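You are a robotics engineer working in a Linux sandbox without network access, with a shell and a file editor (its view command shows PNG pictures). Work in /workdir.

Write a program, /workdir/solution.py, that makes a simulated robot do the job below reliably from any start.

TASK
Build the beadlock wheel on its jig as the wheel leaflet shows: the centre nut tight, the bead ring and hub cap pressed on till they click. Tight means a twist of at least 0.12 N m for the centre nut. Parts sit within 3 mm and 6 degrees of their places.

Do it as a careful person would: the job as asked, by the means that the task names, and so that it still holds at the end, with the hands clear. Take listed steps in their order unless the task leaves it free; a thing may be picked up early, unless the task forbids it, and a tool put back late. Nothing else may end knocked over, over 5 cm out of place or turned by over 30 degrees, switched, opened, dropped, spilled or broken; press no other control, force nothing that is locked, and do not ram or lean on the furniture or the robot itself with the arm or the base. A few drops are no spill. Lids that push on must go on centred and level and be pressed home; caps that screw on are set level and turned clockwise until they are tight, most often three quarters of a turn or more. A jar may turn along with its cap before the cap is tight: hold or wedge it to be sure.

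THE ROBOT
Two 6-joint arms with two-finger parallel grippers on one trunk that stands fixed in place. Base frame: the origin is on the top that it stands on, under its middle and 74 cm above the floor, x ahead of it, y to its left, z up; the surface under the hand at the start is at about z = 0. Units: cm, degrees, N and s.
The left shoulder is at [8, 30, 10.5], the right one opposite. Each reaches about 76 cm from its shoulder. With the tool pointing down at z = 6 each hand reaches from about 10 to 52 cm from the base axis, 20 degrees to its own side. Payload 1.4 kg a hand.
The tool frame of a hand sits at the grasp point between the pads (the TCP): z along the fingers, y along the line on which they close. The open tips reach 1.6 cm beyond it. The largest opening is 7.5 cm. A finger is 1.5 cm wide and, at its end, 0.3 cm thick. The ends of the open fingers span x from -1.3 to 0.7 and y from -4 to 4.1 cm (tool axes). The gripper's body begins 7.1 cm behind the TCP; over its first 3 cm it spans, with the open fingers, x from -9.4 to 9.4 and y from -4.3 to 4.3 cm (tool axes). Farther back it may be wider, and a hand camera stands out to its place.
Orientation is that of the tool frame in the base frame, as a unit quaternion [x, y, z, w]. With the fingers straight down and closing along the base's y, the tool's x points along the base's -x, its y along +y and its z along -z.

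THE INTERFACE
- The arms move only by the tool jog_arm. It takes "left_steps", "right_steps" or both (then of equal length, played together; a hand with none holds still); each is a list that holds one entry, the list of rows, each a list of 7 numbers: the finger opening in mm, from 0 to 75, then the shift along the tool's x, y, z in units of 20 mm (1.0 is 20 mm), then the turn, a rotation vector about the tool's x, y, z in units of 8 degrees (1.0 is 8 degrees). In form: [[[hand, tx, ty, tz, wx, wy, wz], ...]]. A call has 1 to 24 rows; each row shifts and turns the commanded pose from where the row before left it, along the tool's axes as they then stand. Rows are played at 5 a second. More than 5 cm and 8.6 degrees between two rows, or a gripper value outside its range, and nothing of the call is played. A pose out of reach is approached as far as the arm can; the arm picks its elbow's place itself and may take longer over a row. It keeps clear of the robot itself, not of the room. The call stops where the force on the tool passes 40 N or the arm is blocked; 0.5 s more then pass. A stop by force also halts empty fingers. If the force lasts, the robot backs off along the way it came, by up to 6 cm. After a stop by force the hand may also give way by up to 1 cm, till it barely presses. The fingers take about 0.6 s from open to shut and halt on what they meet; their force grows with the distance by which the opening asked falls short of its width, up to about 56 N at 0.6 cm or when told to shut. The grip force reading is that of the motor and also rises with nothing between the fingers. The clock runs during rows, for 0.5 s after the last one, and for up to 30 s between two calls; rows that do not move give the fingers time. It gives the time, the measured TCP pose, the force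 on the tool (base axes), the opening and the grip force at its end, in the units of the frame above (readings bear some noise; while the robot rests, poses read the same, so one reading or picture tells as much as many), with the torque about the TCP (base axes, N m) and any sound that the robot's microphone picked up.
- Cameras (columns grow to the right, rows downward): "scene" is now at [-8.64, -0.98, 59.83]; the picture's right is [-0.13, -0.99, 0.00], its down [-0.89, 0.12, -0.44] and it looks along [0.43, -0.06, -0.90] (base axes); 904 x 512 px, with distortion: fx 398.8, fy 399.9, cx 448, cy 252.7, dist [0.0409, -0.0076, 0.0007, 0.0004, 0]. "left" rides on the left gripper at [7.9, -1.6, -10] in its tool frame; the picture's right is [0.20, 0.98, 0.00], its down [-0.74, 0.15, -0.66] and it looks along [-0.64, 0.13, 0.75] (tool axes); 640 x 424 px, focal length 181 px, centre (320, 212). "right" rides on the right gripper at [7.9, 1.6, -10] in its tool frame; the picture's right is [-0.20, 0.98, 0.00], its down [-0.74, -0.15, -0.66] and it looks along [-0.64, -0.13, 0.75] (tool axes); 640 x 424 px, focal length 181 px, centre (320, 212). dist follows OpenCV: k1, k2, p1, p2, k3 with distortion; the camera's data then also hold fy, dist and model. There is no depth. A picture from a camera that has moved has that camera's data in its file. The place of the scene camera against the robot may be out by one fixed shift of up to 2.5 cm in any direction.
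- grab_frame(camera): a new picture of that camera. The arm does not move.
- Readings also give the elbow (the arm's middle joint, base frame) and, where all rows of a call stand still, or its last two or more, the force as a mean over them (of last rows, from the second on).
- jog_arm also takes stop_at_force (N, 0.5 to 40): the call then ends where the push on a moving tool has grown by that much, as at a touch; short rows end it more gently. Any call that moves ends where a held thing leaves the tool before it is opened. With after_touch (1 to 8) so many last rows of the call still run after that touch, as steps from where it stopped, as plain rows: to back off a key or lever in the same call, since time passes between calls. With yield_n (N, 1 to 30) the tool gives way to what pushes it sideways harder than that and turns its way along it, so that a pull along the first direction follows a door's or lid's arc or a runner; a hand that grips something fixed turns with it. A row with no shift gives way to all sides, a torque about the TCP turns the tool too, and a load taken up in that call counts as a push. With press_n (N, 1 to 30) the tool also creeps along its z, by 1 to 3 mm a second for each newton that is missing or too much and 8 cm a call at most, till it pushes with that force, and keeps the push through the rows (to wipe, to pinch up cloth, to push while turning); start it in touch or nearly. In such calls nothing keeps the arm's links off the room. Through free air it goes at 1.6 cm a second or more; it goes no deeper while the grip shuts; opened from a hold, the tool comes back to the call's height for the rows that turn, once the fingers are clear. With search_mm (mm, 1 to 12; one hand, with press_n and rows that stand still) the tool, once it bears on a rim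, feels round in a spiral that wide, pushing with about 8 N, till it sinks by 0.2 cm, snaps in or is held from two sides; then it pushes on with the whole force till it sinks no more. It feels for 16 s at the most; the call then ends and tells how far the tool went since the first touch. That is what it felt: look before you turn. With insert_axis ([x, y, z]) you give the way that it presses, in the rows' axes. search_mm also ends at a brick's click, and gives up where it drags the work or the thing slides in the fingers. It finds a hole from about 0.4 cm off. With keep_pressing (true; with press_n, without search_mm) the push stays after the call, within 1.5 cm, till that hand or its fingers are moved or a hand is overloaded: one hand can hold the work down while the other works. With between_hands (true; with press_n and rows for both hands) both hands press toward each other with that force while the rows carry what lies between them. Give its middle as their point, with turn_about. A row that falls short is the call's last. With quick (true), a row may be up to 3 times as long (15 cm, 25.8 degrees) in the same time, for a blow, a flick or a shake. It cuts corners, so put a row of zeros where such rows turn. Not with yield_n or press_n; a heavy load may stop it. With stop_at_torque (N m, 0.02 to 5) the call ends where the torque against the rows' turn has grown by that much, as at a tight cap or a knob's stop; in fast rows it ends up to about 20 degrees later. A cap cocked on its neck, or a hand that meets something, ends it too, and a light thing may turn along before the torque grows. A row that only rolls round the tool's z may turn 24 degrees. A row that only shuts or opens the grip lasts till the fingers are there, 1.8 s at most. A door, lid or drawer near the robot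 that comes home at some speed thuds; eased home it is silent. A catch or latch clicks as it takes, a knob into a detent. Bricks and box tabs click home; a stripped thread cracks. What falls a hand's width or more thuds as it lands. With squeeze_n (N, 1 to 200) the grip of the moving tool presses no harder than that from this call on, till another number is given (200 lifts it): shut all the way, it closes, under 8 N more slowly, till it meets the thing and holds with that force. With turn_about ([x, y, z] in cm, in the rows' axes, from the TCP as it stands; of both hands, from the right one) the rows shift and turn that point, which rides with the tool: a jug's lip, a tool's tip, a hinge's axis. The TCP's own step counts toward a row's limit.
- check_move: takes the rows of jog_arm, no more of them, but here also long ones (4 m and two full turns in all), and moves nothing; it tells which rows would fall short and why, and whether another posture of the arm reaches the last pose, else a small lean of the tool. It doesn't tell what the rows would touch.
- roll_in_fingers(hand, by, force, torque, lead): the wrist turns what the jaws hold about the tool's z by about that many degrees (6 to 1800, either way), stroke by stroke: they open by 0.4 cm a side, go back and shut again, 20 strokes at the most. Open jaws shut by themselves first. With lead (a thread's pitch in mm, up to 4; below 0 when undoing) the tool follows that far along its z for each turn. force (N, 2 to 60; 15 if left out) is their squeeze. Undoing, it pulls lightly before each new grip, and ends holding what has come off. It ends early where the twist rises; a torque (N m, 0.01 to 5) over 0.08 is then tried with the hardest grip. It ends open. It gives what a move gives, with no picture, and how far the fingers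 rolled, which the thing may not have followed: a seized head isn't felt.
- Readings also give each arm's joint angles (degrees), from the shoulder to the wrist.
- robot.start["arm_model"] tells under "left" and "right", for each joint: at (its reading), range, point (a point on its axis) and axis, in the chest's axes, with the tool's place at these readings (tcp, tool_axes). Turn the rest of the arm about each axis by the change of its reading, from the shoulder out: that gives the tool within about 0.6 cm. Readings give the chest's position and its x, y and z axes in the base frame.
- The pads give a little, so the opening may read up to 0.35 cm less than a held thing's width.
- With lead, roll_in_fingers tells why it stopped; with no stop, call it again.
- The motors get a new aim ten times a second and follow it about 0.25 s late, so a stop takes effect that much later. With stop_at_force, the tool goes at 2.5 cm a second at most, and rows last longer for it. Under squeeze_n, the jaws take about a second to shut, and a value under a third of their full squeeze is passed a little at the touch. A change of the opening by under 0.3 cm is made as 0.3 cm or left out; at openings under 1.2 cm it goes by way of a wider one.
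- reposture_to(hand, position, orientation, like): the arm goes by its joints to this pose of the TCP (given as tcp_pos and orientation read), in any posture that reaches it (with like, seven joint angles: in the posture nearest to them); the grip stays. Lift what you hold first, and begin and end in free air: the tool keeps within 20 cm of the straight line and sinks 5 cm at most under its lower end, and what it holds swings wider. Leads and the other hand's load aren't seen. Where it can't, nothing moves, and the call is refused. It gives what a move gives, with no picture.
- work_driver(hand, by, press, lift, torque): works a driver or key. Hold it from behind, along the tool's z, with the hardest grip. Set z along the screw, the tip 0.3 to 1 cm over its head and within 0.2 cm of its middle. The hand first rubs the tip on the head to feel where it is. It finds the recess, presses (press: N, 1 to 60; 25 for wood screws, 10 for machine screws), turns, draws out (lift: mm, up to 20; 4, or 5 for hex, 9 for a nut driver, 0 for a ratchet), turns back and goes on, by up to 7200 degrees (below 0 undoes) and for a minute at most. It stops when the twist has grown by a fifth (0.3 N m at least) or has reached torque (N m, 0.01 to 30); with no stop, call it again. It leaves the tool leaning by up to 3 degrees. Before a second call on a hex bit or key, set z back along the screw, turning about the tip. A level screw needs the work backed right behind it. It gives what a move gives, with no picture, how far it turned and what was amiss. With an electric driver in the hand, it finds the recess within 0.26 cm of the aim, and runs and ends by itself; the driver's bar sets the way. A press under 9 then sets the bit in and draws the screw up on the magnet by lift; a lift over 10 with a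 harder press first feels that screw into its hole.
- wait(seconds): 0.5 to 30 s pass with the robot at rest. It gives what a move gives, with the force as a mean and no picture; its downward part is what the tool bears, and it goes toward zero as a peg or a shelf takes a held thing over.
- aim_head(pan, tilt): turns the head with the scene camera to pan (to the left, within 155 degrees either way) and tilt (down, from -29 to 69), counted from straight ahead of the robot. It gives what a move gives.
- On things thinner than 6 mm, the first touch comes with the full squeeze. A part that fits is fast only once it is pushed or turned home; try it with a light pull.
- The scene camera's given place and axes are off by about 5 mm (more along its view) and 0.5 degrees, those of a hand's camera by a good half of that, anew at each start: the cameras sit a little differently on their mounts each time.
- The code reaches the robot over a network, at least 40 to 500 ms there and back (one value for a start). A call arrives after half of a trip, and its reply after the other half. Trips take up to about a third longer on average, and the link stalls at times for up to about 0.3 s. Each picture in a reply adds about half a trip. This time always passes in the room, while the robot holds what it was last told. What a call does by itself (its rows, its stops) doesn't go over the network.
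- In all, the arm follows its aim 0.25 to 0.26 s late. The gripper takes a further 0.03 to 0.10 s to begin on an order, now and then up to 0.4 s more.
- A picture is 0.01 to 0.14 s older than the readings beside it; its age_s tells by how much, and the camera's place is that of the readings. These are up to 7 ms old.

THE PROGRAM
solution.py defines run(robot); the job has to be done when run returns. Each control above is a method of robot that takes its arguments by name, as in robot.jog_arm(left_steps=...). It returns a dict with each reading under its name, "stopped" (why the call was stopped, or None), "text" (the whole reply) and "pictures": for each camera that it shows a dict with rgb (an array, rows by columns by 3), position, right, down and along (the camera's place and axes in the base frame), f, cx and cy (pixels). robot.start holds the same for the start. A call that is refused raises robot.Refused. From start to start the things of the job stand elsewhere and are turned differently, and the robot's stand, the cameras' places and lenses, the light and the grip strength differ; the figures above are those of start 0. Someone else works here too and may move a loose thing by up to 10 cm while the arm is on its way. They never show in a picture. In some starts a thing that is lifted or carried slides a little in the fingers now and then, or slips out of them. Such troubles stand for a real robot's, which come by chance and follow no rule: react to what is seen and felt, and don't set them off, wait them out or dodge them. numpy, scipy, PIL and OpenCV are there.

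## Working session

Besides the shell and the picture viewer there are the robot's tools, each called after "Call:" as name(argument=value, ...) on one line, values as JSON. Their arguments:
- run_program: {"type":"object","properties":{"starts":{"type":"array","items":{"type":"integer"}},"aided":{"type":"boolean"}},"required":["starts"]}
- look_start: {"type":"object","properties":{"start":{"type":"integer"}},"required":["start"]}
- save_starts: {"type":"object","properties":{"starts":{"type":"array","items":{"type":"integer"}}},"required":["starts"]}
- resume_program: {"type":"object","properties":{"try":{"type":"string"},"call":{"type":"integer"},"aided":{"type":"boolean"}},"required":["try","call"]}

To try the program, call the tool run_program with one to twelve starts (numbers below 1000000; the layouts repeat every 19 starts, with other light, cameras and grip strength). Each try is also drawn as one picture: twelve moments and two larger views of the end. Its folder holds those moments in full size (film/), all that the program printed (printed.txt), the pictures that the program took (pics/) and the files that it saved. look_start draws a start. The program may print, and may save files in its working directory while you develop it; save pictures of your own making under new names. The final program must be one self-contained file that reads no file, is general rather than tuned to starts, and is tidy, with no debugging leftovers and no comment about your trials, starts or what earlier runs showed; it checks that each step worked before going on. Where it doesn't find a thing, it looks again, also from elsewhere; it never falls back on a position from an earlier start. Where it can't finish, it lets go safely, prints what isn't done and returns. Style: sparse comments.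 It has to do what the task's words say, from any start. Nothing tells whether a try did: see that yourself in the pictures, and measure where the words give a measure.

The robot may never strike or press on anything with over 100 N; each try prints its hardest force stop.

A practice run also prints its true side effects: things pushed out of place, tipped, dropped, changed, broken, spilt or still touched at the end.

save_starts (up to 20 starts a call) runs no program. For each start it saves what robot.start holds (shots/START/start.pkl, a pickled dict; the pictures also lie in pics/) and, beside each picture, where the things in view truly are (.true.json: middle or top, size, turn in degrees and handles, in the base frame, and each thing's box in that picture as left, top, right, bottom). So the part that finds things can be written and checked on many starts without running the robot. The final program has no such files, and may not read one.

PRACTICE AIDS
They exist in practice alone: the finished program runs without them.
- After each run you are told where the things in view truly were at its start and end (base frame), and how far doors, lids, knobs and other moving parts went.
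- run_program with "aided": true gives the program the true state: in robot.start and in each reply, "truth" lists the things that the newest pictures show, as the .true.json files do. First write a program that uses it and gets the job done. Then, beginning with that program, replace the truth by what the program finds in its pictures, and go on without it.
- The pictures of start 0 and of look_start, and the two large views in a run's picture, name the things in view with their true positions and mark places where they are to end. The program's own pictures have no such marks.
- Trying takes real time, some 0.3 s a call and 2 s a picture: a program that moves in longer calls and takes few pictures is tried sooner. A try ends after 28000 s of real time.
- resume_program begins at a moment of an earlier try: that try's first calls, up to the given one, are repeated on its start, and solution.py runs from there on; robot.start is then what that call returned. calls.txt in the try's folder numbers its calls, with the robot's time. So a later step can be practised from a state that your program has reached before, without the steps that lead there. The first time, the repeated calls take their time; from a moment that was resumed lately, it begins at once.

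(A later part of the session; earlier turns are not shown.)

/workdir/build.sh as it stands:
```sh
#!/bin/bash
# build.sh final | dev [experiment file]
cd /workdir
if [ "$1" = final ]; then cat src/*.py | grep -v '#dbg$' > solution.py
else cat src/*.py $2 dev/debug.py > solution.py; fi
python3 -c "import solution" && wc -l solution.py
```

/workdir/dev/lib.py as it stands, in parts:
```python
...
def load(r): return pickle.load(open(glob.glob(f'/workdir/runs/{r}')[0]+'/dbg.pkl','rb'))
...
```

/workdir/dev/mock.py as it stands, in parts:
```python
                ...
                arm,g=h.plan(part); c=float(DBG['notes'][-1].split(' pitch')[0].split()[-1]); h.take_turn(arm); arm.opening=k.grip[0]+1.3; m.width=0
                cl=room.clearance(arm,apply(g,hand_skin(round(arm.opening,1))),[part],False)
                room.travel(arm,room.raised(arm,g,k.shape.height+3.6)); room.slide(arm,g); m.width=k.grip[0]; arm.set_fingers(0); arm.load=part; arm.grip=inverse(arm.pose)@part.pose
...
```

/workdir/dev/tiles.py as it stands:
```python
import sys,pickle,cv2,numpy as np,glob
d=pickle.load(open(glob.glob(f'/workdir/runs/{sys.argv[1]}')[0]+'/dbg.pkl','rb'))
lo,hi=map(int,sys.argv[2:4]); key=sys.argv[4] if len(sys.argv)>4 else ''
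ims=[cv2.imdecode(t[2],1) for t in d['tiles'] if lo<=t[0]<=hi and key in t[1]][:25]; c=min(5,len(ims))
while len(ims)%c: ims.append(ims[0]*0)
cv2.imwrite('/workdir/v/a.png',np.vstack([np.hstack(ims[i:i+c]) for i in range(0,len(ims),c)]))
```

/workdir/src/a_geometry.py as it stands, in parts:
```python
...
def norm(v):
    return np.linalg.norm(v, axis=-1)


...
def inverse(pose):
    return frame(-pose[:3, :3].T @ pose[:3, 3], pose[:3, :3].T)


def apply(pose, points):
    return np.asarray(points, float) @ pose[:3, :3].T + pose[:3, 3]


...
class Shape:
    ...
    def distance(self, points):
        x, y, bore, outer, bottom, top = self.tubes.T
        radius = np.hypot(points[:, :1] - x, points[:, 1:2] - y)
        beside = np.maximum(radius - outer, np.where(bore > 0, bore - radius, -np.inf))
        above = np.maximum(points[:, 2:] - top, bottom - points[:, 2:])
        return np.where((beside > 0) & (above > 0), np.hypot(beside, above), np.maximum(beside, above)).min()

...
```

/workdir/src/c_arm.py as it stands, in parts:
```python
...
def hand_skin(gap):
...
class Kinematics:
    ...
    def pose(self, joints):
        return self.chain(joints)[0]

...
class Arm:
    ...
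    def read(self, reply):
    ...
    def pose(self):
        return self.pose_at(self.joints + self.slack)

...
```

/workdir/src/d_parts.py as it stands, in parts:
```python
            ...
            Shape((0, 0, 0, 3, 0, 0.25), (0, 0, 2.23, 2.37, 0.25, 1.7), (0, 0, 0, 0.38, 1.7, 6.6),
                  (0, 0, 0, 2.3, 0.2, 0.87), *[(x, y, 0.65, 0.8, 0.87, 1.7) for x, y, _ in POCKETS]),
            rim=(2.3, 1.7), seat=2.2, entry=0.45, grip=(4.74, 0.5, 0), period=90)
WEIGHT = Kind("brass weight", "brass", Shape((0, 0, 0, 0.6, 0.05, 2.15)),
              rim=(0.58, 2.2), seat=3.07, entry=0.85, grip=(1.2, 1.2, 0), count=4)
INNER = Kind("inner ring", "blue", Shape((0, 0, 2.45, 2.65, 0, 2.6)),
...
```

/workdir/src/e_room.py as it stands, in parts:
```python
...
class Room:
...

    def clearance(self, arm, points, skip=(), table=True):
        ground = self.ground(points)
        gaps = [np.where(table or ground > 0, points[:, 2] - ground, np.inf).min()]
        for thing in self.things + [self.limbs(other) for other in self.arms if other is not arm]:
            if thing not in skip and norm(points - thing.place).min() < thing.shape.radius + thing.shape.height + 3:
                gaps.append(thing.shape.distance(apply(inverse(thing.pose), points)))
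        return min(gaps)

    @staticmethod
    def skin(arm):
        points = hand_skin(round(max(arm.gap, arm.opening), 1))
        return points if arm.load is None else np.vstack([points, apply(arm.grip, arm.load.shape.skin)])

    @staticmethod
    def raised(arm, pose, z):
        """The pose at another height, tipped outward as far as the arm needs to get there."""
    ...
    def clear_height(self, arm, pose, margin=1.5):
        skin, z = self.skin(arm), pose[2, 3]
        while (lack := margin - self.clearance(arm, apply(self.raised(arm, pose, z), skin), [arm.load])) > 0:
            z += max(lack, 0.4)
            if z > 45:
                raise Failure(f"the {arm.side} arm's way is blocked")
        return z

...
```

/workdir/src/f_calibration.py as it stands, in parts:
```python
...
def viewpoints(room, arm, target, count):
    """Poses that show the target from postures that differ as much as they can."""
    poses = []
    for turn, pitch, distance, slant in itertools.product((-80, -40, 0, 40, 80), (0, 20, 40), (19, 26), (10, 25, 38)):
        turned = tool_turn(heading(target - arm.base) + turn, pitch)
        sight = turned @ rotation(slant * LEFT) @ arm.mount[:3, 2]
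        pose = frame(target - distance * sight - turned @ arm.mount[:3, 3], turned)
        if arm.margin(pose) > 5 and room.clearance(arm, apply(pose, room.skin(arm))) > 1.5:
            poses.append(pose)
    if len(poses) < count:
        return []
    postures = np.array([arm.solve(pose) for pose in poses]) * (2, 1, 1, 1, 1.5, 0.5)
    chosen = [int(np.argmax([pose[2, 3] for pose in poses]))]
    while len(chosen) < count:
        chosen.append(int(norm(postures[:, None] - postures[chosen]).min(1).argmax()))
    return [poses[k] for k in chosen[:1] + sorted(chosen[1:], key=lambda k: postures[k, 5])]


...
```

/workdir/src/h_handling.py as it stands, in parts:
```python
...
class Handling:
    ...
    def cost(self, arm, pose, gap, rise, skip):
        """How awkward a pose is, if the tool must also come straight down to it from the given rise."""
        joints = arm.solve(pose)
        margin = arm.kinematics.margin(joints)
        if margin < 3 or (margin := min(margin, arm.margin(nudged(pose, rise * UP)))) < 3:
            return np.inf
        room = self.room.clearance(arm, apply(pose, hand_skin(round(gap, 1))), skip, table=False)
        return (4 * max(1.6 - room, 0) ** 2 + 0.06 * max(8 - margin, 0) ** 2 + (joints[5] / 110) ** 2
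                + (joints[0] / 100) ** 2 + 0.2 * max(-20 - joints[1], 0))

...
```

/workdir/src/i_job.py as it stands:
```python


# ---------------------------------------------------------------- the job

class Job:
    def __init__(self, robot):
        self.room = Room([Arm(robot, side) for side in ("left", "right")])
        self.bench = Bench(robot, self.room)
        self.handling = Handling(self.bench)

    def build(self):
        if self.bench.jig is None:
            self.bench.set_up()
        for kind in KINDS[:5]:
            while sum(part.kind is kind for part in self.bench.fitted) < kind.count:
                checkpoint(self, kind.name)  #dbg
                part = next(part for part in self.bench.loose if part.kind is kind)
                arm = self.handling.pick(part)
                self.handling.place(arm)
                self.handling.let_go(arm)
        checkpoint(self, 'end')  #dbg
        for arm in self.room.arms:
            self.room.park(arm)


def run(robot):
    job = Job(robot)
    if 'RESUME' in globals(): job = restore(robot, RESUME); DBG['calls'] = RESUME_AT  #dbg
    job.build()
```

```bash
cd /workdir && ./build.sh dev
```

```text
1318 solution.py
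```

Call:
run_program(starts=[0,2], aided=true)

```text
start 0: the program ran to its end; ended at 295 s after 121 calls; force stops 0; side effects: none; picture: runs/014_start0/film.png
truly, at the start (base frame, cm): rear rim half middle [32.8, 15.9, 3.3], turned -74.0 degrees; brass weight middle [32.5, -8.9, 1.1], turned 11.0 degrees; brass weight middle [34.1, -4.5, 1.1], turned -111.0 degrees; brass weight middle [18.6, 0.1, 1.1], turned -89.0 degrees; brass weight middle [34.2, -25.6, 1.1], turned -179.0 degrees; inner ring middle [9.7, 6.4, 1.3], turned -72.0 degrees; crawler tyre middle [45.9, 16.9, 2.0], turned -179.0 degrees; front rim half middle [39.4, 2.5, 1.0], turned -169.0 degrees; bead ring middle [48.2, 4.0, 0.5], turned 155.0 degrees; centre nut middle [12.5, -11.5, 0.5], turned -163.0 degrees; hub cap middle [41.9, -5.8, 0.6], turned -73.0 degrees; thumb nut middle [42.2, 36.9, 0.6], turned -90.0 degrees; thumb nut middle [42.2, 41.9, 0.6], turned -90.0 degrees; scrap tray middle [30.2, 37.9, 1.1], turned -90.0 degrees; gearbox cover middle [41.7, 52.4, 1.7], turned -90.0 degrees; gearbox leaflet middle [63.1, 53.4, 13.3], turned -90.0 degrees
truly, at the end (base frame, cm): rear rim half middle [29.2, 3.9, 5.5], turned -88.0 degrees; brass weight middle [28.1, 4.9, 4.0], turned 10.0 degrees; brass weight middle [30.2, 4.9, 4.0], turned -57.0 degrees; brass weight middle [30.3, 2.8, 4.0], turned -77.0 degrees; brass weight middle [34.2, -25.6, 1.1], turned -179.0 degrees; inner ring middle [9.7, 6.4, 1.3], turned -72.0 degrees; crawler tyre middle [45.9, 16.9, 2.0], turned -179.0 degrees; front rim half middle [39.4, 2.5, 1.0], turned -169.0 degrees; bead ring middle [48.2, 4.0, 0.5], turned 155.0 degrees; centre nut middle [12.5,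 -11.5, 0.5], turned -163.0 degrees; hub cap middle [41.9, -5.8, 0.6], turned -73.0 degrees; wheel leaflet middle [63.1, 2.9, 13.3], turned -90.0 degrees
Traceback (most recent call last):
  File "solution.py", line 1314, in run
    try: _run(Spy(robot))
         ~~~~^^^^^^^^^^^^
  File "solution.py", line 1250, in run
    job.build()
    ~~~~~~~~~^^
  File "solution.py", line 1239, in build
    arm = self.handling.pick(part)
  File "solution.py", line 1116, in pick
    raise Dropped(f"the {kind.name} is not where it was")
<run_path>.Dropped: the brass weight is not where it was

calls 121 pics 38 cpu 26

start 2: the program ran to its end; ended at 247 s after 111 calls; force stops 0; side effects: none; picture: runs/014_start2/film.png
truly, at the start (base frame, cm): rear rim half middle [24.3, -11.2, 3.3], turned 50.0 degrees; brass weight middle [22.3, -1.3, 1.1], turned 158.0 degrees; brass weight middle [32.3, -4.3, 1.1], turned 96.0 degrees; brass weight middle [35.6, 12.2, 1.1], turned 177.0 degrees; brass weight middle [41.1, 13.5, 1.1], turned 42.0 degrees; inner ring middle [23.9, 14.0, 1.3], turned -82.0 degrees; crawler tyre middle [35.9, 22.9, 2.0], turned 82.0 degrees; front rim half middle [41.6, 1.3, 1.0], turned -82.0 degrees; bead ring middle [16.7, 5.1, 0.5], turned 43.0 degrees; centre nut middle [40.3, 9.2, 0.5], turned -20.0 degrees; hub cap middle [25.9, -19.9, 0.6], turned -166.0 degrees; thumb nut middle [42.2, 36.9, 0.6], turned -90.0 degrees; thumb nut middle [42.2, 41.9, 0.6], turned -90.0 degrees; scrap tray middle [30.2, 37.9, 1.1], turned -90.0 degrees; gearbox cover middle [41.7, 52.4, 1.7], turned -90.0 degrees; gearbox leaflet middle [63.1, 53.4, 13.3], turned -90.0 degrees
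truly, at the end (base frame, cm): rear rim half middle [29.2, 3.9, 5.5], turned 91.0 degrees; brass weight middle [30.2, 5.0, 4.0], turned 158.0 degrees; brass weight middle [32.3, -4.3, 1.1], turned 96.0 degrees; brass weight middle [28.1, 2.8, 4.0], turned 137.0 degrees; brass weight middle [41.1, 13.5, 1.1], turned 42.0 degrees; inner ring middle [23.9, 14.0, 1.3], turned -82.0 degrees; crawler tyre middle [35.9, 22.9, 2.0], turned 82.0 degrees; front rim half middle [41.6, 1.3, 1.0], turned -82.0 degrees; bead ring middle [16.7, 5.1, 0.5], turned 43.0 degrees; centre nut middle [39.9, 8.4, 0.5], turned -17.0 degrees; scrap tray middle [30.2, 37.9, 1.1], turned -90.0 degrees; wheel leaflet middle [63.1, 2.9, 13.3], turned -90.0 degrees; thumb nut middle [42.2, 36.9, 0.6], turned -90.0 degrees; thumb nut middle [42.2, 41.9, 0.6], turned -90.0 degrees; gearbox cover middle [41.7, 52.4, 1.7], turned -90.0 degrees
Traceback (most recent call last):
  File "solution.py", line 1314, in run
    try: _run(Spy(robot))
         ~~~~^^^^^^^^^^^^
  File "solution.py", line 1250, in run
    job.build()
    ~~~~~~~~~^^
  File "solution.py", line 1239, in build
    arm = self.handling.pick(part)
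  File "solution.py", line 1133, in pick
    raise Dropped(f"the fingers missed the {kind.name}")
<run_path>.Dropped: the fingers missed the brass weight

calls 111 pics 35 cpu 26
```

```bash
cd /workdir && cat runs/014_start0/notes.txt | cut -c1-190 | head -150
```

```text
[23] mount left [ 0.12 -0.48 -0.49] [-0.    0.01 -0.01] 0.79
[23] cal left [-0.06  0.3  -0.8   1.07  0.11  1.7 ] [-0.74  0.47 -0.07 -0.27  0.91  0.08] 0.86 10 [28.66  3.73 -0.  ]
[45] mount right [-0.21  0.17 -0.13] [ 0.01  0.01 -0.01] 0.80
[45] cal right [-0.84  0.67 -1.12  2.94 -0.33 -3.77] [-1.07  0.21 -0.13 -0.19  0.97 -0.58] 1.58 19 [28.33  3.48 -0.  ]
[47] found inner ring [8.86 6.15] 0.58
[47] found brass weight [17.71 -0.2 ] 0.56
[47] found brass weight [31.47 -9.32] 0.56
[47] found hub cap [40.88 -6.32] 0.54
[47] found bead ring [47.25  3.4 ] 0.54
[47] found brass weight [33.18 -5.  ] 0.50
[47] found tyre [44.91 16.18] 0.49
[47] found brass weight [ 33.06 -26.13] 0.43
[47] found front rim half [38.31  2.  ] 0.43
[47] found centre nut [ 11.45 -11.69] 0.40
[47] found rear rim half [31.97 15.43] 0.37
[47]   spurned hub cap [41.8  36.53] 0.27
[47]   spurned hub cap [41.85 41.54] 0.26
[47]   spurned rear rim half [39.55 40.18] 0.16
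[47]   spurned rear rim half [30.91 13.2 ] 0.16
[47]   spurned front rim half [47.67 19.33] 0.13
[47]   spurned front rim half [50.09 20.93] 0.12
[47]   spurned front rim half [49.06 17.97] 0.11
[47]   spurned rear rim half [45.26  3.1 ] 0.10
[47]   spurned tyre [43.46 14.07] 0.10
[47]   spurned tyre [41.83 15.22] 0.10
[47]   spurned rear rim half [ 52.48 -15.24] 0.10
[47]   spurned front rim half [50.63 18.99] 0.09
[47] ===== rear rim half
[47] plan rear rim half left 0.81 pitch 0.00 [ 26.38  19.4  106.04  53.85  89.27  11.02]
[49] confirm rear rim half [0.11 0.08 0.  ] [ 0.    0.   -4.06] 0.44
[49] plan rear rim half left 0.31 pitch 0.00 [ 26.15  19.53 105.88  53.89  89.28  11.02]
[52] confirm rear rim half [ 0.07 -0.04  0.  ] [ 0.    0.   -0.77] 0.29
[52]   settle [-1.86  0.05  0.54] [-0.02 -0.24 -0.04]
[53]   settle [-1.17  0.1  -0.17] [ 0.11  0.22 -0.18]
[54]   settle [1.21 0.14 2.13] [-0.17 -0.06 -0.14]
[55]   settle [1.03 0.96 1.48] [ 0.05 -0.12 -0.12]
[57] gripped 4.72 21.20 [-0.08  0.    2.03]
[59]   grip [0.91 0.13 0.21] [-0.07  1.44  0.59] 0.36 0.25 4.72
[59]   wheel [ 0.15 -0.39  0.38] 0.79
[59]   settle [ 0.45  0.12 -1.67] [ 0.49  1.25 -0.63]
[60]   settle [0.36 0.99 0.18] [0.36 0.03 0.33]
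[61]   settle [ 0.94  0.01 -0.54] [-0.12 -0.11 -0.23]
[62]   settle [-0.04 -0.13  1.04] [-0.17  0.11  0.07]
[63]   work 0 1.05 -> [-0.19 -0.05 -0.15] [ 0.6 -0.7  1.4] 4.72
[67] seated rear rim half [ 0.35 -0.2  -1.05] [-0.71 -0.28  2.33] 0.40 0.30
[67] ===== brass weight
[67] plan brass weight left 1.17 pitch 0.00 [65.86 23.45 97.78 57.47 88.91 10.98]
[69] confirm brass weight [-0.01 -0.09  0.  ] [0. 0. 0.] 0.49
[69] plan brass weight left 0.67 pitch 0.00 [65.94 23.61 97.54 57.54 88.91 10.98]
[72] confirm brass weight [-0.    0.01  0.  ] [0. 0. 0.] 0.34
[72]   settle [-0.4  -0.13  1.84] [-0.09 -0.04 -0.21]
[73] gripped 1.09 26.90 [-0.07 -0.    2.74]
[75]   grip [-0.03  0.55  0.03] [-0.14 -0.94  0.  ] 0.09 0.05 1.09
[75]   wheel [-0.6  -0.61 -0.65] 0.41
[75]   settle [-0.01  0.91  0.31] [-0.28 -0.9  -0.06]
[76]   settle [ 0.28  0.13 -0.38] [-0.   -0.09 -0.02]
[77]   work 0 1.31 -> [ 0.3  -0.09  1.92] [0.3 0.2 0.3] 1.09
[78]   work 0 0.19 -> [ 0.58 -0.34 -1.36] [ 0.4 -0.4  3.7] 1.09
[82] seated brass weight [-0.69  0.19 -0.32] [-0.12 -0.04  0.  ] 0.35 0.21
[82] ===== brass weight
[82] plan brass weight left 1.31 pitch 8.00 [55.47 50.68 52.16 68.06 90.92 12.32]
[84] confirm brass weight [-0.07 -0.02  0.  ] [0. 0. 0.] 0.48
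[84] plan brass weight left 0.81 pitch 8.00 [55.56 50.61 52.3  68.   90.92 12.32]
[87] confirm brass weight [ 0.14 -0.05  0.  ] [0. 0. 0.] 0.31
[87]   settle [-0.39  0.21 -1.79] [ 0.33 -0.09 -0.03]
[88] gripped 1.06 28.00 [0.3  0.   3.05]
[90]   grip [-0.61  0.32 -0.05] [-0.13  0.15 -0.  ] 0.13 0.09 1.06
[90]   wheel [-0.22 -1.38 -0.68] 0.44
[90]   settle [-0.88  1.33  2.72] [0.17 0.04 0.07]
[91]   settle [-0.62  0.64 -0.44] [-0.13 -0.03 -0.34]
[92]   settle [0.25 0.64 0.8 ] [ 0.11 -0.19  0.1 ]
[93]   settle [-0.31 -0.47 -0.65] [-0.1   0.17  0.  ]
[94]   work 0 1.28 -> [ 0.56 -0.2   0.98] [-0.1  0.   0.5] 1.06
[98] seated brass weight [-0.42  0.56 -0.46] [ 0.5  -0.45  0.  ] 0.43 0.30
[98] ===== brass weight
[98] plan brass weight left 1.61 pitch 0.00 [47.42 50.36 54.04 74.46 89.01 39.17]
[100] confirm brass weight [-0.15 -0.15  0.  ] [0. 0. 0.] 0.56
[100] plan brass weight left 1.11 pitch 0.00 [47.69 50.44 53.89 74.53 89.01 39.17]
[103] confirm brass weight [0.22 0.14 0.  ] [0. 0. 0.] 0.38
[103]   settle [-1.29 -1.32 -0.26] [-0.19 -0.07  0.32]
[104]   settle [-0.99  0.49 -1.56] [-0.12  0.44 -0.26]
[105]   settle [ 0.42  0.84 -0.13] [0.12 0.   0.08]
[106]   settle [ 0.56 -0.44  0.13] [-0.03 -0.13  0.2 ]
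[107] gripped 1.06 27.60 [0.   0.   2.68]
[109]   grip [0.68 0.13 0.12] [ 0.   -0.48 -0.  ] 0.15 0.00 1.06
[109]   wheel [-0.59 -0.84 -0.21] 0.47
[109]   settle [-1.2  -1.15  2.29] [ 0.38 -0.25 -0.02]
[110]   settle [-0.61  0.73 -1.58] [ 0.09 -0.04  0.21]
[111]   settle [-0.26  0.25  0.55] [ 0.    0.02 -0.23]
[112]   work 0 1.41 -> [0.57 1.3  1.81] [0.3 0.1 0.1] 1.06
[113]   work 0 0.18 -> [ 1.13  0.32 -1.97] [-0.5  1.   2.3] 1.06
[117] seated brass weight [-0.37 -0.6  -0.37] [-0.23 -0.44  0.  ] 0.47 0.28
[117] ===== brass weight
[117] plan brass weight left 9.50 pitch 32.00 [ 58.59  73.52  13.82  76.28  60.14 -62.68]
[121] confirm brass weight [-0.06 -0.62  0.  ] [0. 0. 0.] 0.07
[121] Traceback (most recent call last):
  File "solution.py", line 1314, in run
    try: _run(Spy(robot))
         ~~~~^^^^^^^^^^^^
  File "solution.py", line 1250, in run
    job.build()
    ~~~~~~~~~^^
  File "solution.py", line 1239, in build
    arm = self.handling.pick(part)
  File "solution.py", line 1116, in pick
    raise Dropped(f"the {kind.name} is not where it was")
<run_path>.Dropped: the brass weight is not where it was
```

```bash
cd /workdir && python3 dev/tiles.py 014_start0 40 200
```

```text
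(no output)
```

View /workdir/v/a.png

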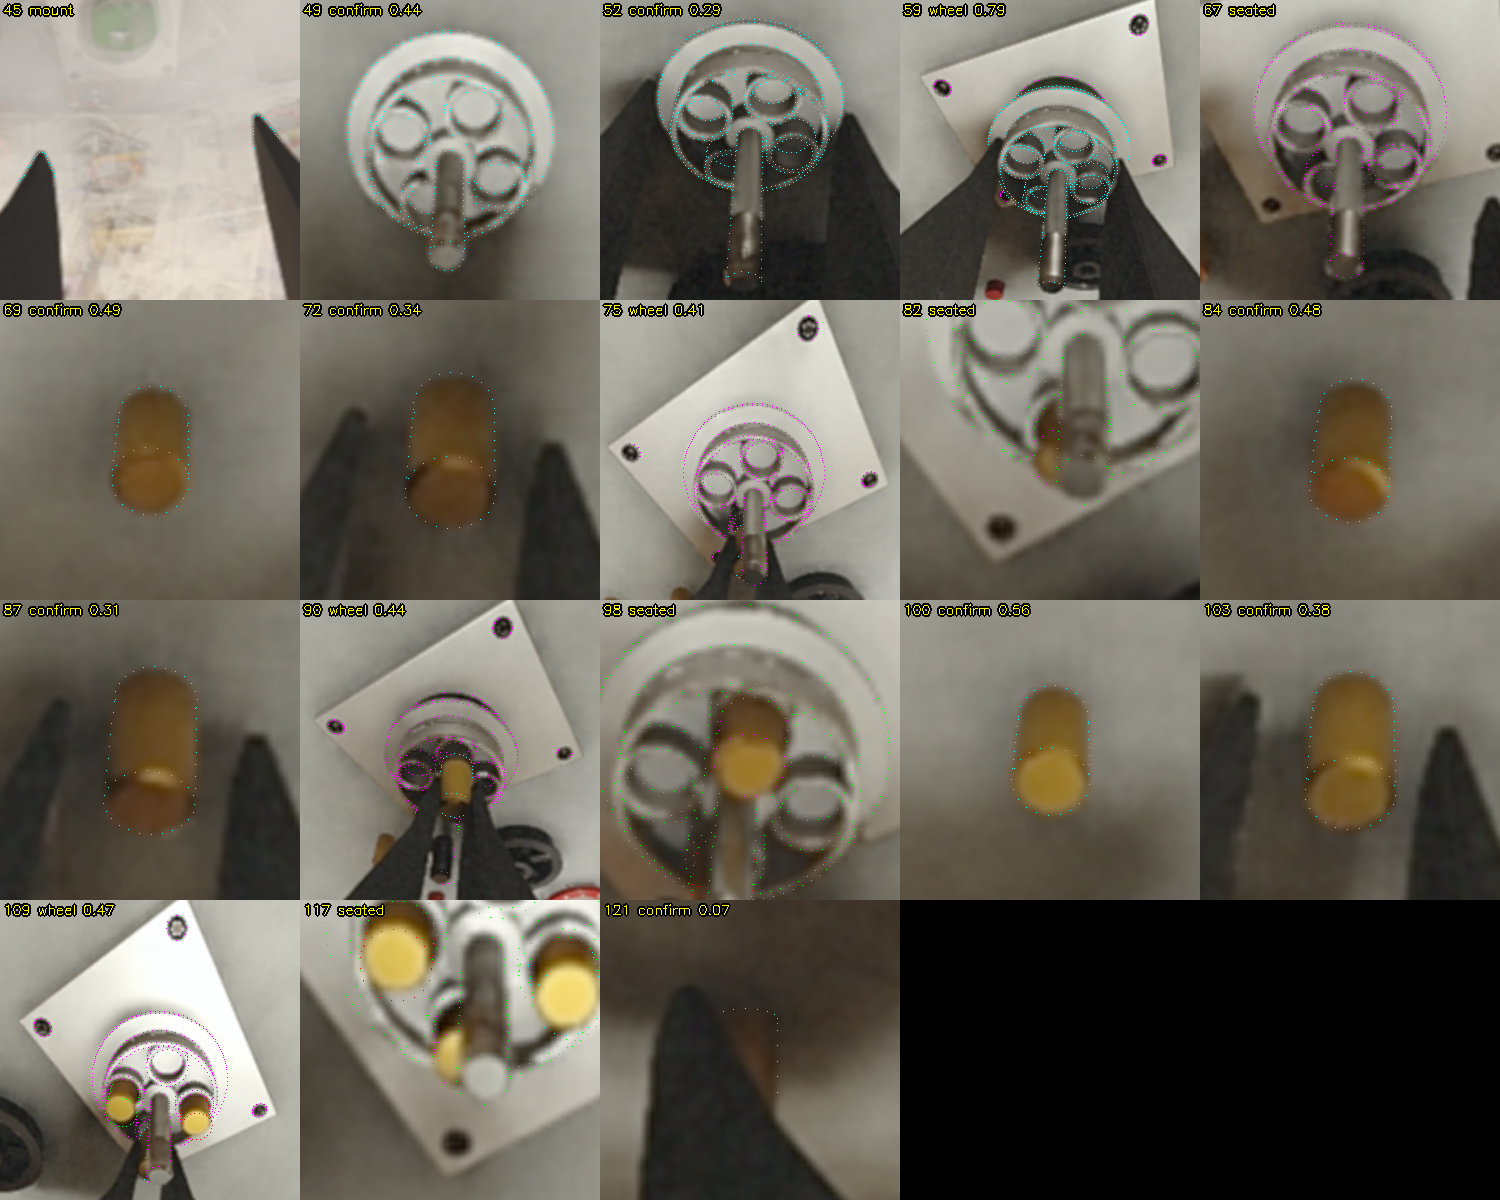

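```bash
cd /workdir && grep -v -e spurned -e settle runs/014_start2/notes.txt | cut -c1-190 | head -70; python3 dev/tiles.py 014_start2 47 200
```

```text
[23] mount left [ 0.19  0.2  -0.22] [ 0.01  0.01 -0.03] 0.83
[23] cal left [-0.31 -0.09 -0.59  3.12  1.    3.31] [-1.65 -0.28  0.08 -0.09  0.53  0.64] 1.01 10 [27.98  4.04  0.  ]
[45] mount right [-0.17 -0.12  0.07] [ 0.06  0.01 -0.03] 0.81
[45] cal right [ 2.45  0.02 -0.91 -1.09  1.86  0.15] [-1.23  0.21 -0.22  0.35  0.86  1.68] 1.27 20 [28.4   4.53 -0.  ]
[47] found inner ring [22.8 14.5] 0.62
[47] found bead ring [15.9   5.37] 0.56
[47] found brass weight [21.61 -0.9 ] 0.55
[47] found brass weight [34.61 13.04] 0.53
[47] found centre nut [39.27 10.18] 0.53
[47] found brass weight [39.95 14.47] 0.52
[47] found brass weight [31.74 -3.61] 0.49
[47] found hub cap [ 25.71 -19.46] 0.48
[47] found tyre [34.37 23.44] 0.47
[47] found front rim half [40.6   2.34] 0.41
[47] found rear rim half [ 23.95 -10.68] 0.40
[47] ===== rear rim half
[47] plan rear rim half right 1.01 pitch 0.00 [ 39.97  11.76 116.42  53.18  87.27  25.17]
[49] confirm rear rim half [ 0.14 -0.07  0.  ] [0.   0.   1.36] 0.41
[49] plan rear rim half right 0.50 pitch 0.00 [ 39.65  11.86 116.3   53.2   87.27  25.18]
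[52] confirm rear rim half [0.06 0.08 0.  ] [0.   0.   0.13] 0.27
[54] gripped 4.73 24.20 [-0.07  0.    2.12]
[56]   grip [-0.31 -0.47  0.47] [ 0.46 -1.26 -0.27] 0.40 0.18 4.73
[56]   wheel [-0.21  0.33  0.09] 0.74
[58]   work 0 0.83 -> [-0.05  0.45 -0.78] [1.6 0.  1.4] 4.73
[62] seated rear rim half [ 0.13 -0.33  0.16] [ 1.1  -1.46 -0.3 ] 0.39 0.22
[62] ===== brass weight
[62] plan brass weight right 1.39 pitch 8.00 [ 58.    17.65 105.5   49.96  89.1   13.52]
[64] confirm brass weight [0.12 0.05 0.  ] [0. 0. 0.] 0.41
[64] plan brass weight right 0.89 pitch 8.00 [ 57.86  17.86 105.23  50.03  89.1   13.52]
[67] confirm brass weight [-0.07  0.06  0.  ] [0. 0. 0.] 0.40
[71] gripped 1.09 21.70 [0.22 0.   2.71]
[73]   grip [ 0.54 -1.14 -0.01] [ 0.39 -0.28  0.  ] 0.01 0.02 1.09
[73]   wheel [-0.14  0.99 -0.91] 0.45
[76]   work 0 1.42 -> [-0.23 -0.93  2.14] [ 0.8  0.6 -0.3] 1.09
[77]   work 0 0.21 -> [-0.5  -1.06 -1.12] [1.1 0.4 2.5] 1.09
[81] seated brass weight [-0.92 -0.58 -0.63] [ 0.11 -0.19 -0.  ] 0.27 0.17
[81] ===== brass weight
[81] plan brass weight right 2.28 pitch 16.00 [ 53.2   57.16  40.49  69.07  79.12 -29.68]
[83] confirm brass weight [-0.15 -0.03  0.  ] [0. 0. 0.] 0.25
[83] plan brass weight right 2.02 pitch 16.00 [ 53.32  56.66  41.44  68.63  79.12 -29.68]
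[86] confirm brass weight [0.05 0.12 0.  ] [0. 0. 0.] 0.19
[90] gripped 1.09 25.20 [ 0.62 -0.    2.86]
[92]   grip [-1.08 -0.43 -0.03] [0.19 0.02 0.  ] 0.26 0.16 1.09
[92]   wheel [ 0.64  0.71 -0.2 ] 0.45
[97]   work 0 1.33 -> [ 0.14 -0.01  0.96] [-0.3 -0.3 -0.1] 1.09
[101] seated brass weight [-0.82 -0.08 -0.98] [ 0.02 -0.17  0.  ] 0.36 0.25
[101] ===== brass weight
[101] plan brass weight right 2.73 pitch 16.00 [49.87 71.69 13.78 79.16 87.18 -0.22]
[103] confirm brass weight [-0.11 -0.03  0.  ] [0. 0. 0.] 0.27
[103] plan brass weight right 2.28 pitch 16.00 [49.94 71.66 13.78 79.19 87.18 -0.22]
[106] confirm brass weight [-0.15 -0.08  0.  ] [0. 0. 0.] 0.20
[111] gripped 0.00 31.70 [-2.14 -0.    2.44]
[111] Traceback (most recent call last):
  File "solution.py", line 1314, in run
    try: _run(Spy(robot))
         ~~~~^^^^^^^^^^^^
  File "solution.py", line 1250, in run
    job.build()
    ~~~~~~~~~^^
  File "solution.py", line 1239, in build
    arm = self.handling.pick(part)
  File "solution.py", line 1133, in pick
    raise Dropped(f"the fingers missed the {kind.name}")
<run_path>.Dropped: the fingers missed the brass weight
```

View /workdir/v/a.png

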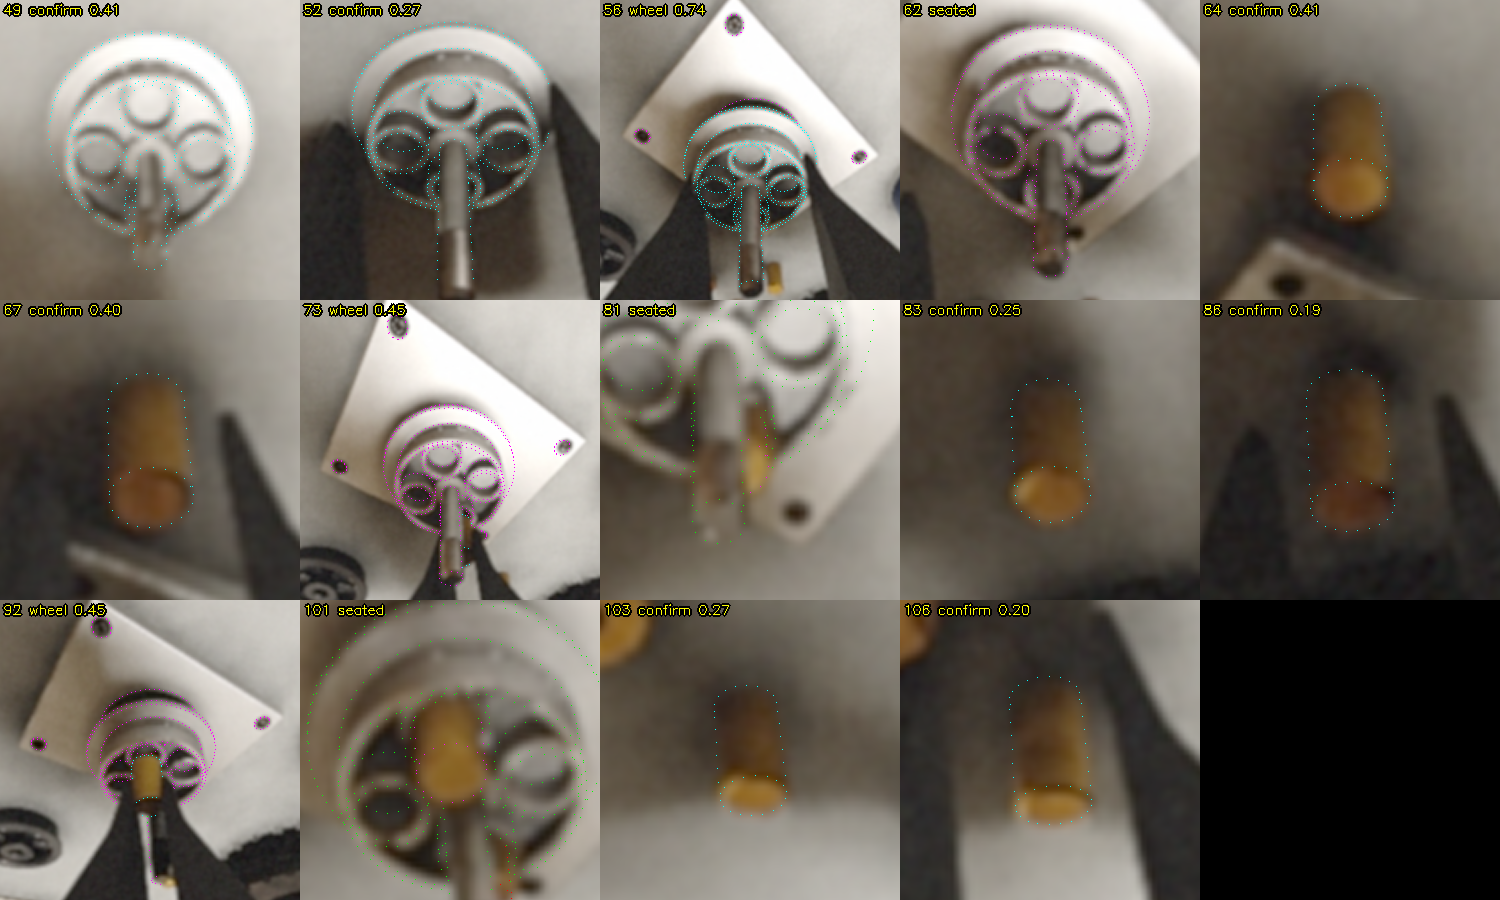

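```bash
cd /workdir && python3 - <<'P'
import re
def sub(f,a,b,n=1):
    s=open(f).read(); assert a in s,(f,a); open(f,'w').write(s.replace(a,b) if n==0 else s.replace(a,b,n))
sub('src/e_room.py','''    def clearance(self, arm, points, skip=(), table=True):
        ground = self.ground(points)
        gaps = [np.where(table or ground > 0, points[:, 2] - ground, np.inf).min()]
        for thing in self.things + [self.limbs(other) for other in self.arms if other is not arm]:
            if thing not in skip and norm(points - thing.place).min() < thing.shape.radius + thing.shape.height + 3:
                gaps.append(thing.shape.distance(apply(inverse(thing.pose), points)))
        return min(gaps)

    @staticmethod
    def skin(arm):
        points = hand_skin(round(max(arm.gap, arm.opening), 1))
        return points if arm.load is None else np.vstack([points, apply(arm.grip, arm.load.shape.skin)])
''','''    def elbow_room(self, points, skip, others=()):
        """How far the points keep from everything but the table."""
        ground = self.ground(points)
        gaps = [np.where(ground > 0, points[:, 2] - ground, np.inf).min()]
        for thing in self.things + list(others):
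            if thing not in skip and norm(points - thing.place).min() < thing.shape.radius + thing.shape.height + 3:
                gaps.append(thing.shape.distance(apply(inverse(thing.pose), points)))
        return min(gaps)

    def clearance(self, arm, pose):
        """How far the hand and its load would keep from everything."""
        points = hand_skin(round(max(arm.gap, arm.opening), 1))
        if arm.load is not None:
            points = np.vstack([points, apply(arm.grip, arm.load.shape.skin)])
        points = apply(pose, points)
        limbs = [self.limbs(other) for other in self.arms if other is not arm]
        return min(points[:, 2].min(), self.elbow_room(points, [arm.load], limbs))
''')
sub('src/e_room.py','''        skin, z = self.skin(arm), pose[2, 3]
        while (lack := margin - self.clearance(arm, apply(self.raised(arm, pose, z), skin), [arm.load])) > 0:''','''        z = pose[2, 3]
        while (lack := margin - self.clearance(arm, self.raised(arm, pose, z))) > 0:''')
sub('src/f_calibration.py','room.clearance(arm, apply(pose, room.skin(arm)))','room.clearance(arm, pose)')
sub('src/h_handling.py','self.room.clearance(arm, apply(pose, hand_skin(round(gap, 1))), skip, table=False)','self.room.elbow_room(apply(pose, hand_skin(round(gap, 1))), skip)')
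sub('src/h_handling.py','+ 0.2 * max(-20 - joints[1], 0))','+ 0.2 * max(-20 - joints[1], 0) + (max(60 - joints[2], 0) / 20) ** 2)')
sub('src/d_parts.py','(0, 0, 0, 2.3, 0.2, 0.87), *[(x, y, 0.65, 0.8, 0.87, 1.7)','(0, 0, 0, 2.3, 0.2, 0.7), *[(x, y, 0.65, 0.8, 0.7, 1.7)')
sub('src/d_parts.py','seat=3.07, entry=0.85','seat=2.9, entry=1.0')
sub('src/i_job.py','KINDS[:5]','KINDS[:6]')
sub('dev/mock.py','room.clearance(arm,apply(g,hand_skin(round(arm.opening,1))),[part],False)','room.elbow_room(apply(g,hand_skin(round(arm.opening,1))),[part])')
open('dev/ed.py','w').write('''def sub(f,a,b,n=1):
    f='/workdir/'+f; s=open(f).read(); assert a in s,(f,a); assert n!=1 or s.count(a)==1,('many',f,a); open(f,'w').write(s.replace(a,b))
''')
P
cd dev && python3 mock.py; cd .. && ./build.sh dev
```

```text
0 lr re:l0 br:r0 br:r8 br:l0 br:r0 in:l0 ty:l0 fr:l0 be:l16 ce:l0 hu:r8 932 5
1 r re:r0 br:r0 br:r0 br:r0 br:r0 in:r0 ty:r0 fr:r0 be:r0 ce:r0 hu:r0 749 4
2 lr re:r0 br:l0 br:r0 br:l0 br:l0 in:l0 ty:l0 fr:l8 be:l8 ce:l8 hu:r8 848 7
3 lr re:l8 br:l8 br:r0 br:r8 br:l16 in:l0 ty:l0 fr:l0 be:l0 ce:l8 hu:r8 850 6
4 lr re:r0 br:r0 br:r0 br:l0 br:l0 in:r0 ty:l0 fr:r0 be:l0 ce:r0 hu:r0 915 5
5 lr re:l0 br:r0 br:l0 br:l0 br:r0 inner ring: the right arm's way is blocked ty:l0 fr:l0 be:r0 ce:r0 hu:l0 845 5
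6 lr re:l0 br:r0 br:r0 br:l0 brass weight: the left arm's way is blocked in:l0 ty:l0 fr:r8 be:r0 ce:r0 hub cap: the left arm's way is blocked 763 6
7 lr re:l0 br:l0 br:r0 br:r8 br:l0 in:l0 ty:l0 fr:l16 be:r8 ce:r8 hu:r8 852 5
8 lr re:l0 br:l16 br:l0 br:r0 br:r8 in:l0 ty:l0 be:r8 ce:l0 hu:l0 792 5
9 lr re:r0 br:r0 br:r8 br:l8 br:r0 in:l0 ty:l0 fr:r8 be:l0 ce:r8 hu:r8 968 5
10 lr re:r0 brass weight: the left arm's way is blocked br:r16 br:r0 br:r0 in:l0 ty:l0 fr:l8 be:r0 ce:r0 hu:r8 785 7
11 lr re:r0 br:r0 br:r0 br:r0 br:r0 in:r0 ty:r0 fr:r0 be:r0 ce:r0 hu:r0 750 5
12 lr re:r0 br:r0 br:r0 br:r0 br:r0 in:l8 ty:l8 fr:r0 be:r0 ce:r0 hu:r0 847 6
13 lr re:l0 br:l0 br:l0 br:r0 br:r0 in:l0 ty:l0 fr:r0 be:r0 ce:r0 hu:r0 829 5
14 lr re:l0 br:r0 br:r8 br:r8 br:r0 in:r0 ty:l0 fr:l0 be:r8 ce:l8 hu:r8 944 5
15 lr re:l0 br:l0 br:r0 br:l0 br:r8 in:r0 ty:l0 fr:l0 be:r8 ce:l0 hu:l8 912 5
16 lr re:l0 br:r0 br:r0 br:r8 br:l0 inner ring: the right arm's way is blocked ty:l0 fr:l0 be:l0 ce:r8 hu:l0 829 5
17 lr re:r16 br:r0 br:r0 br:l0 br:l0 in:l0 ty:l0 fr:r8 be:l0 ce:l0 hu:l0 868 5
18 lr re:r8 br:r8 br:r0 br:r0 br:r0 in:l0 ty:l0 fr:l0 be:l0 ce:r24 hu:r8 917 5
1323 solution.py
```

Call:
run_program(starts=[0,2], aided=true)

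```text
start 0: the program ran to its end; ended at 444 s after 188 calls; force stops 0; side effects: none; picture: runs/015_start0/film.png
truly, at the start (base frame, cm): rear rim half middle [32.8, 15.9, 3.3], turned -74.0 degrees; brass weight middle [32.5, -8.9, 1.1], turned 11.0 degrees; brass weight middle [34.1, -4.5, 1.1], turned -111.0 degrees; brass weight middle [18.6, 0.1, 1.1], turned -89.0 degrees; brass weight middle [34.2, -25.6, 1.1], turned -179.0 degrees; inner ring middle [9.7, 6.4, 1.3], turned -72.0 degrees; crawler tyre middle [45.9, 16.9, 2.0], turned -179.0 degrees; front rim half middle [39.4, 2.5, 1.0], turned -169.0 degrees; bead ring middle [48.2, 4.0, 0.5], turned 155.0 degrees; centre nut middle [12.5, -11.5, 0.5], turned -163.0 degrees; hub cap middle [41.9, -5.8, 0.6], turned -73.0 degrees; thumb nut middle [42.2, 36.9, 0.6], turned -90.0 degrees; thumb nut middle [42.2, 41.9, 0.6], turned -90.0 degrees; scrap tray middle [30.2, 37.9, 1.1], turned -90.0 degrees; gearbox cover middle [41.7, 52.4, 1.7], turned -90.0 degrees; gearbox leaflet middle [63.1, 53.4, 13.3], turned -90.0 degrees
truly, at the end (base frame, cm): rear rim half middle [29.2, 3.9, 5.5], turned -91.0 degrees; brass weight middle [28.1, 2.8, 4.0], turned 16.0 degrees; brass weight middle [28.1, 4.9, 4.0], turned -163.0 degrees; brass weight middle [30.2, 2.8, 4.0], turned -79.0 degrees; brass weight middle [30.3, 4.9, 4.0], turned -142.0 degrees; inner ring middle [29.2, 3.8, 3.8], turned -87.0 degrees; crawler tyre middle [29.3, 3.8, 4.5], turned 164.0 degrees; front rim half middle [39.4, 2.5, 1.0], turned -169.0 degrees; bead ring middle [48.2, 4.0, 0.5], turned 155.0 degrees; centre nut middle [12.5, -11.5, 0.5], turned -163.0 degrees; hub cap middle [41.9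, -5.8, 0.6], turned -73.0 degrees; wheel leaflet middle [63.1, 2.9, 13.3], turned -90.0 degrees; thumb nut middle [42.2, 36.9, 0.6], turned -90.0 degrees; scrap tray middle [30.2, 37.9, 1.1], turned -90.0 degrees; thumb nut middle [42.2, 41.9, 0.6], turned -90.0 degrees
Traceback (most recent call last):
  File "solution.py", line 1319, in run
    try: _run(Spy(robot))
         ~~~~^^^^^^^^^^^^
  File "solution.py", line 1255, in run
    job.build()
    ~~~~~~~~~^^
  File "solution.py", line 1244, in build
    arm = self.handling.pick(part)
  File "solution.py", line 1121, in pick
    raise Dropped(f"the {kind.name} is not where it was")
<run_path>.Dropped: the front rim half is not where it was

calls 188 pics 52 cpu 34

start 2: the program ran to its end; ended at 395 s after 179 calls; force stops 0; side effects: none; picture: runs/015_start2/film.png
truly, at the start (base frame, cm): rear rim half middle [24.3, -11.2, 3.3], turned 50.0 degrees; brass weight middle [22.3, -1.3, 1.1], turned 158.0 degrees; brass weight middle [32.3, -4.3, 1.1], turned 96.0 degrees; brass weight middle [35.6, 12.2, 1.1], turned 177.0 degrees; brass weight middle [41.1, 13.5, 1.1], turned 42.0 degrees; inner ring middle [23.9, 14.0, 1.3], turned -82.0 degrees; crawler tyre middle [35.9, 22.9, 2.0], turned 82.0 degrees; front rim half middle [41.6, 1.3, 1.0], turned -82.0 degrees; bead ring middle [16.7, 5.1, 0.5], turned 43.0 degrees; centre nut middle [40.3, 9.2, 0.5], turned -20.0 degrees; hub cap middle [25.9, -19.9, 0.6], turned -166.0 degrees; thumb nut middle [42.2, 36.9, 0.6], turned -90.0 degrees; thumb nut middle [42.2, 41.9, 0.6], turned -90.0 degrees; scrap tray middle [30.2, 37.9, 1.1], turned -90.0 degrees; gearbox cover middle [41.7, 52.4, 1.7], turned -90.0 degrees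; gearbox leaflet middle [63.1, 53.4, 13.3], turned -90.0 degrees
truly, at the end (base frame, cm): rear rim half middle [29.2, 3.9, 5.5], turned 90.0 degrees; brass weight middle [30.3, 2.8, 4.0], turned 136.0 degrees; brass weight middle [28.2, 2.8, 4.0], turned 96.0 degrees; brass weight middle [28.2, 4.9, 4.0], turned 175.0 degrees; brass weight middle [30.3, 4.9, 4.0], turned 128.0 degrees; inner ring middle [29.2, 3.9, 3.8], turned -95.0 degrees; crawler tyre middle [34.4, 16.2, 2.0], turned 78.0 degrees; front rim half middle [41.6, 1.3, 1.0], turned -82.0 degrees; bead ring middle [16.7, 5.1, 0.5], turned 43.0 degrees; centre nut middle [40.3, 9.2, 0.5], turned -20.0 degrees; hub cap middle [25.9, -19.9, 0.6], turned -166.0 degrees; thumb nut middle [42.2, 36.9, 0.6], turned -90.0 degrees; scrap tray middle [30.2, 37.9, 1.1], turned -90.0 degrees; thumb nut middle [42.2, 41.9, 0.6], turned -90.0 degrees; wheel leaflet middle [63.1, 2.9, 13.3], turned -90.0 degrees; gearbox cover middle [41.7, 52.4, 1.7], turned -90.0 degrees
  File "solution.py", line 1255, in run
    job.build()
    ~~~~~~~~~^^
  File "solution.py", line 1245, in build
    self.handling.place(arm)
    ~~~~~~~~~~~~~~~~~~~^^^^^
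  File "solution.py", line 1200, in place
    self.room.travel(arm, hover)
    ~~~~~~~~~~~~~~~~^^^^^^^^^^^^
  File "solution.py", line 803, in travel
    arm.follow(eased(start, eased(start, way) + self.column(arm, goal, heights[-1])[::-1] + [goal]))
    ~~~~~~~~~~^^^^^^^^^^^^^^^^^^^^^^^^^^^^^^^^^^^^^^^^^^^^^^^^^^^^^^^^^^^^^^^^^^^^^^^^^^^^^^^^^^^^^^
  File "solution.py", line 516, in follow
    self.play(aims + [aim], **options)
    ~~~~~~~~~^^^^^^^^^^^^^^^^^^^^^^^^^
  File "solution.py", line 502, in play
    raise Failure(f"the {self.side} arm was stopped ({trouble})")
<run_path>.Failure: the left arm was stopped (stopped in row 9 (left hand): the held thing left the tool; the commanded pose is now the measured one)

calls 179 pics 49 cpu 34
```

```bash
cd /workdir; sed -n '/===== inner/,/Traceback/p' runs/015_start0/notes.txt | grep -v settle | cut -c1-190; echo; sed -n '/===== inner/,/Traceback/p' runs/015_start2/notes.txt | grep -v settle | cut -c1-250; python3 dev/tiles.py 015_start0 135 200
```

```text
[147] ===== inner ring
[147] plan inner ring left 1.47 pitch 0.00 [ 73.5    2.49 124.55  51.66  88.86  49.33]
[151] confirm inner ring [-0.02 -0.08  0.  ] [0. 0. 0.] 0.47
[151] plan inner ring left 1.00 pitch 0.00 [ 73.59   2.65 124.37  51.67  88.86  49.36]
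[154] confirm inner ring [-0.03  0.04  0.  ] [0. 0. 0.] 0.40
[155] gripped 5.31 21.40 [ 0.02 -0.    2.57]
[158]   grip [-0.2   0.18 -0.76] [-0.06 -1.28  0.  ] 0.47 0.22 5.31
[158]   wheel [-0.74 -1.02  0.08] 0.36
[162]   work 0 2.05 -> [0.34 0.19 9.34] [ 0.4 -0.6  0.8] 5.31
[163]   work 0 0.93 -> [-0.13 -0.03  0.54] [ 1.  -0.4  3. ] 5.28
[167] seated inner ring [-1.11 -0.35  0.95] [-0.79 -0.19 -0.  ] 0.57 0.29
[167] ===== tyre
[167] plan tyre left 0.38 pitch 0.00 [ 25.51  42.45  64.82  71.95  89.3  -10.07]
[169] confirm tyre [0.03 0.28 0.  ] [0. 0. 0.] 0.22
[169] plan tyre left 0.38 pitch 0.00 [ 25.15  42.29  65.11  71.83  89.3  -10.06]
[172] confirm tyre [0.11 0.04 0.  ] [0. 0. 0.] 0.24
[173] gripped 3.46 21.20 [-0.16  4.37  4.46]
[175]   grip [-0.78 -0.56 -0.96] [-0.25 -0.38  0.48] 0.33 0.31 3.46
[175]   wheel [0.19 0.44 0.05] 0.34
[179]   grip [-0.01 -0.53 -0.7 ] [ 0.51 -0.17  0.07] 0.36 0.33 3.46
[179]   wheel [-0.39  0.32  0.03] 0.41
[180]   work 0 3.11 -> [-0.89 -0.31 19.79] [ 0.7  0.4 -1.1] 3.46
[181]   work 0 1.98 -> [-1.25  0.25  6.85] [ 0.2  0.4 -1.2] 3.46
[182]   work 0 0.69 -> [-0.46 -0.12  1.33] [ 0.7 -1.1  3.6] 3.46
[186] seated tyre [-2.1   0.5   3.13] [ 0.8   0.13 -0.  ] 0.38 0.32
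[186] ===== front rim half
[186] plan front rim half left 0.99 pitch 0.00 [37.29 47.81 58.85 72.4  89.12 25.33]
[188] confirm front rim half [0.05 0.05 0.  ] [  0.     0.   -19.27] 0.14
[188] Traceback (most recent call last):

[153] ===== inner ring
[153] plan inner ring left 0.92 pitch 0.00 [ 41.34   4.9  122.25  49.88  88.56   8.98]
[157] confirm inner ring [0.05 0.02 0.  ] [0. 0. 0.] 0.31
[157] plan inner ring left 0.42 pitch 0.00 [ 41.24   4.95 122.2   49.88  88.56   8.99]
[160] confirm inner ring [-0.   -0.02  0.  ] [0. 0. 0.] 0.24
[161] gripped 5.30 24.80 [ 0.11 -0.    2.6 ]
[163]   grip [-0.28  0.26 -0.42] [ 0.08 -1.17 -0.  ] 0.45 0.21 5.30
[163]   wheel [ 0.12 -0.23  0.21] 0.40
[166]   work 0 1.90 -> [0.9  0.59 7.73] [ 0.  -0.4 -0.6] 5.30
[167]   work 0 0.77 -> [0.57 0.39 0.4 ] [ 0.8 -0.6  3.8] 5.30
[171] seated inner ring [ 0.11  0.76 -0.14] [ 0.35 -0.13  0.  ] 0.59 0.27
[171] ===== tyre
[171] plan tyre left 0.30 pitch 0.00 [ 11.81  20.21  98.95  57.81  89.07 -35.88]
[173] confirm tyre [0.09 0.34 0.  ] [0. 0. 0.] 0.27
[173] plan tyre left 0.29 pitch 0.00 [ 11.13  20.25  98.9   57.83  89.08 -35.87]
[176] confirm tyre [0.   0.02 0.  ] [0. 0. 0.] 0.28
[178] gripped 3.46 25.30 [-0.13 -4.37  4.26]
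[179] EXTRA jog_arm {'stopped in row 9 (left hand)': 'the held thing left the tool; the commanded pose is now the measured one'}
[179] STOP stopped in row 9 (left hand): the held thing left the tool; the commanded pose is now the measured one [35.52 18.36 10.81] [ 0.2 -0.3  0.4]
[179] Traceback (most recent call last):
```

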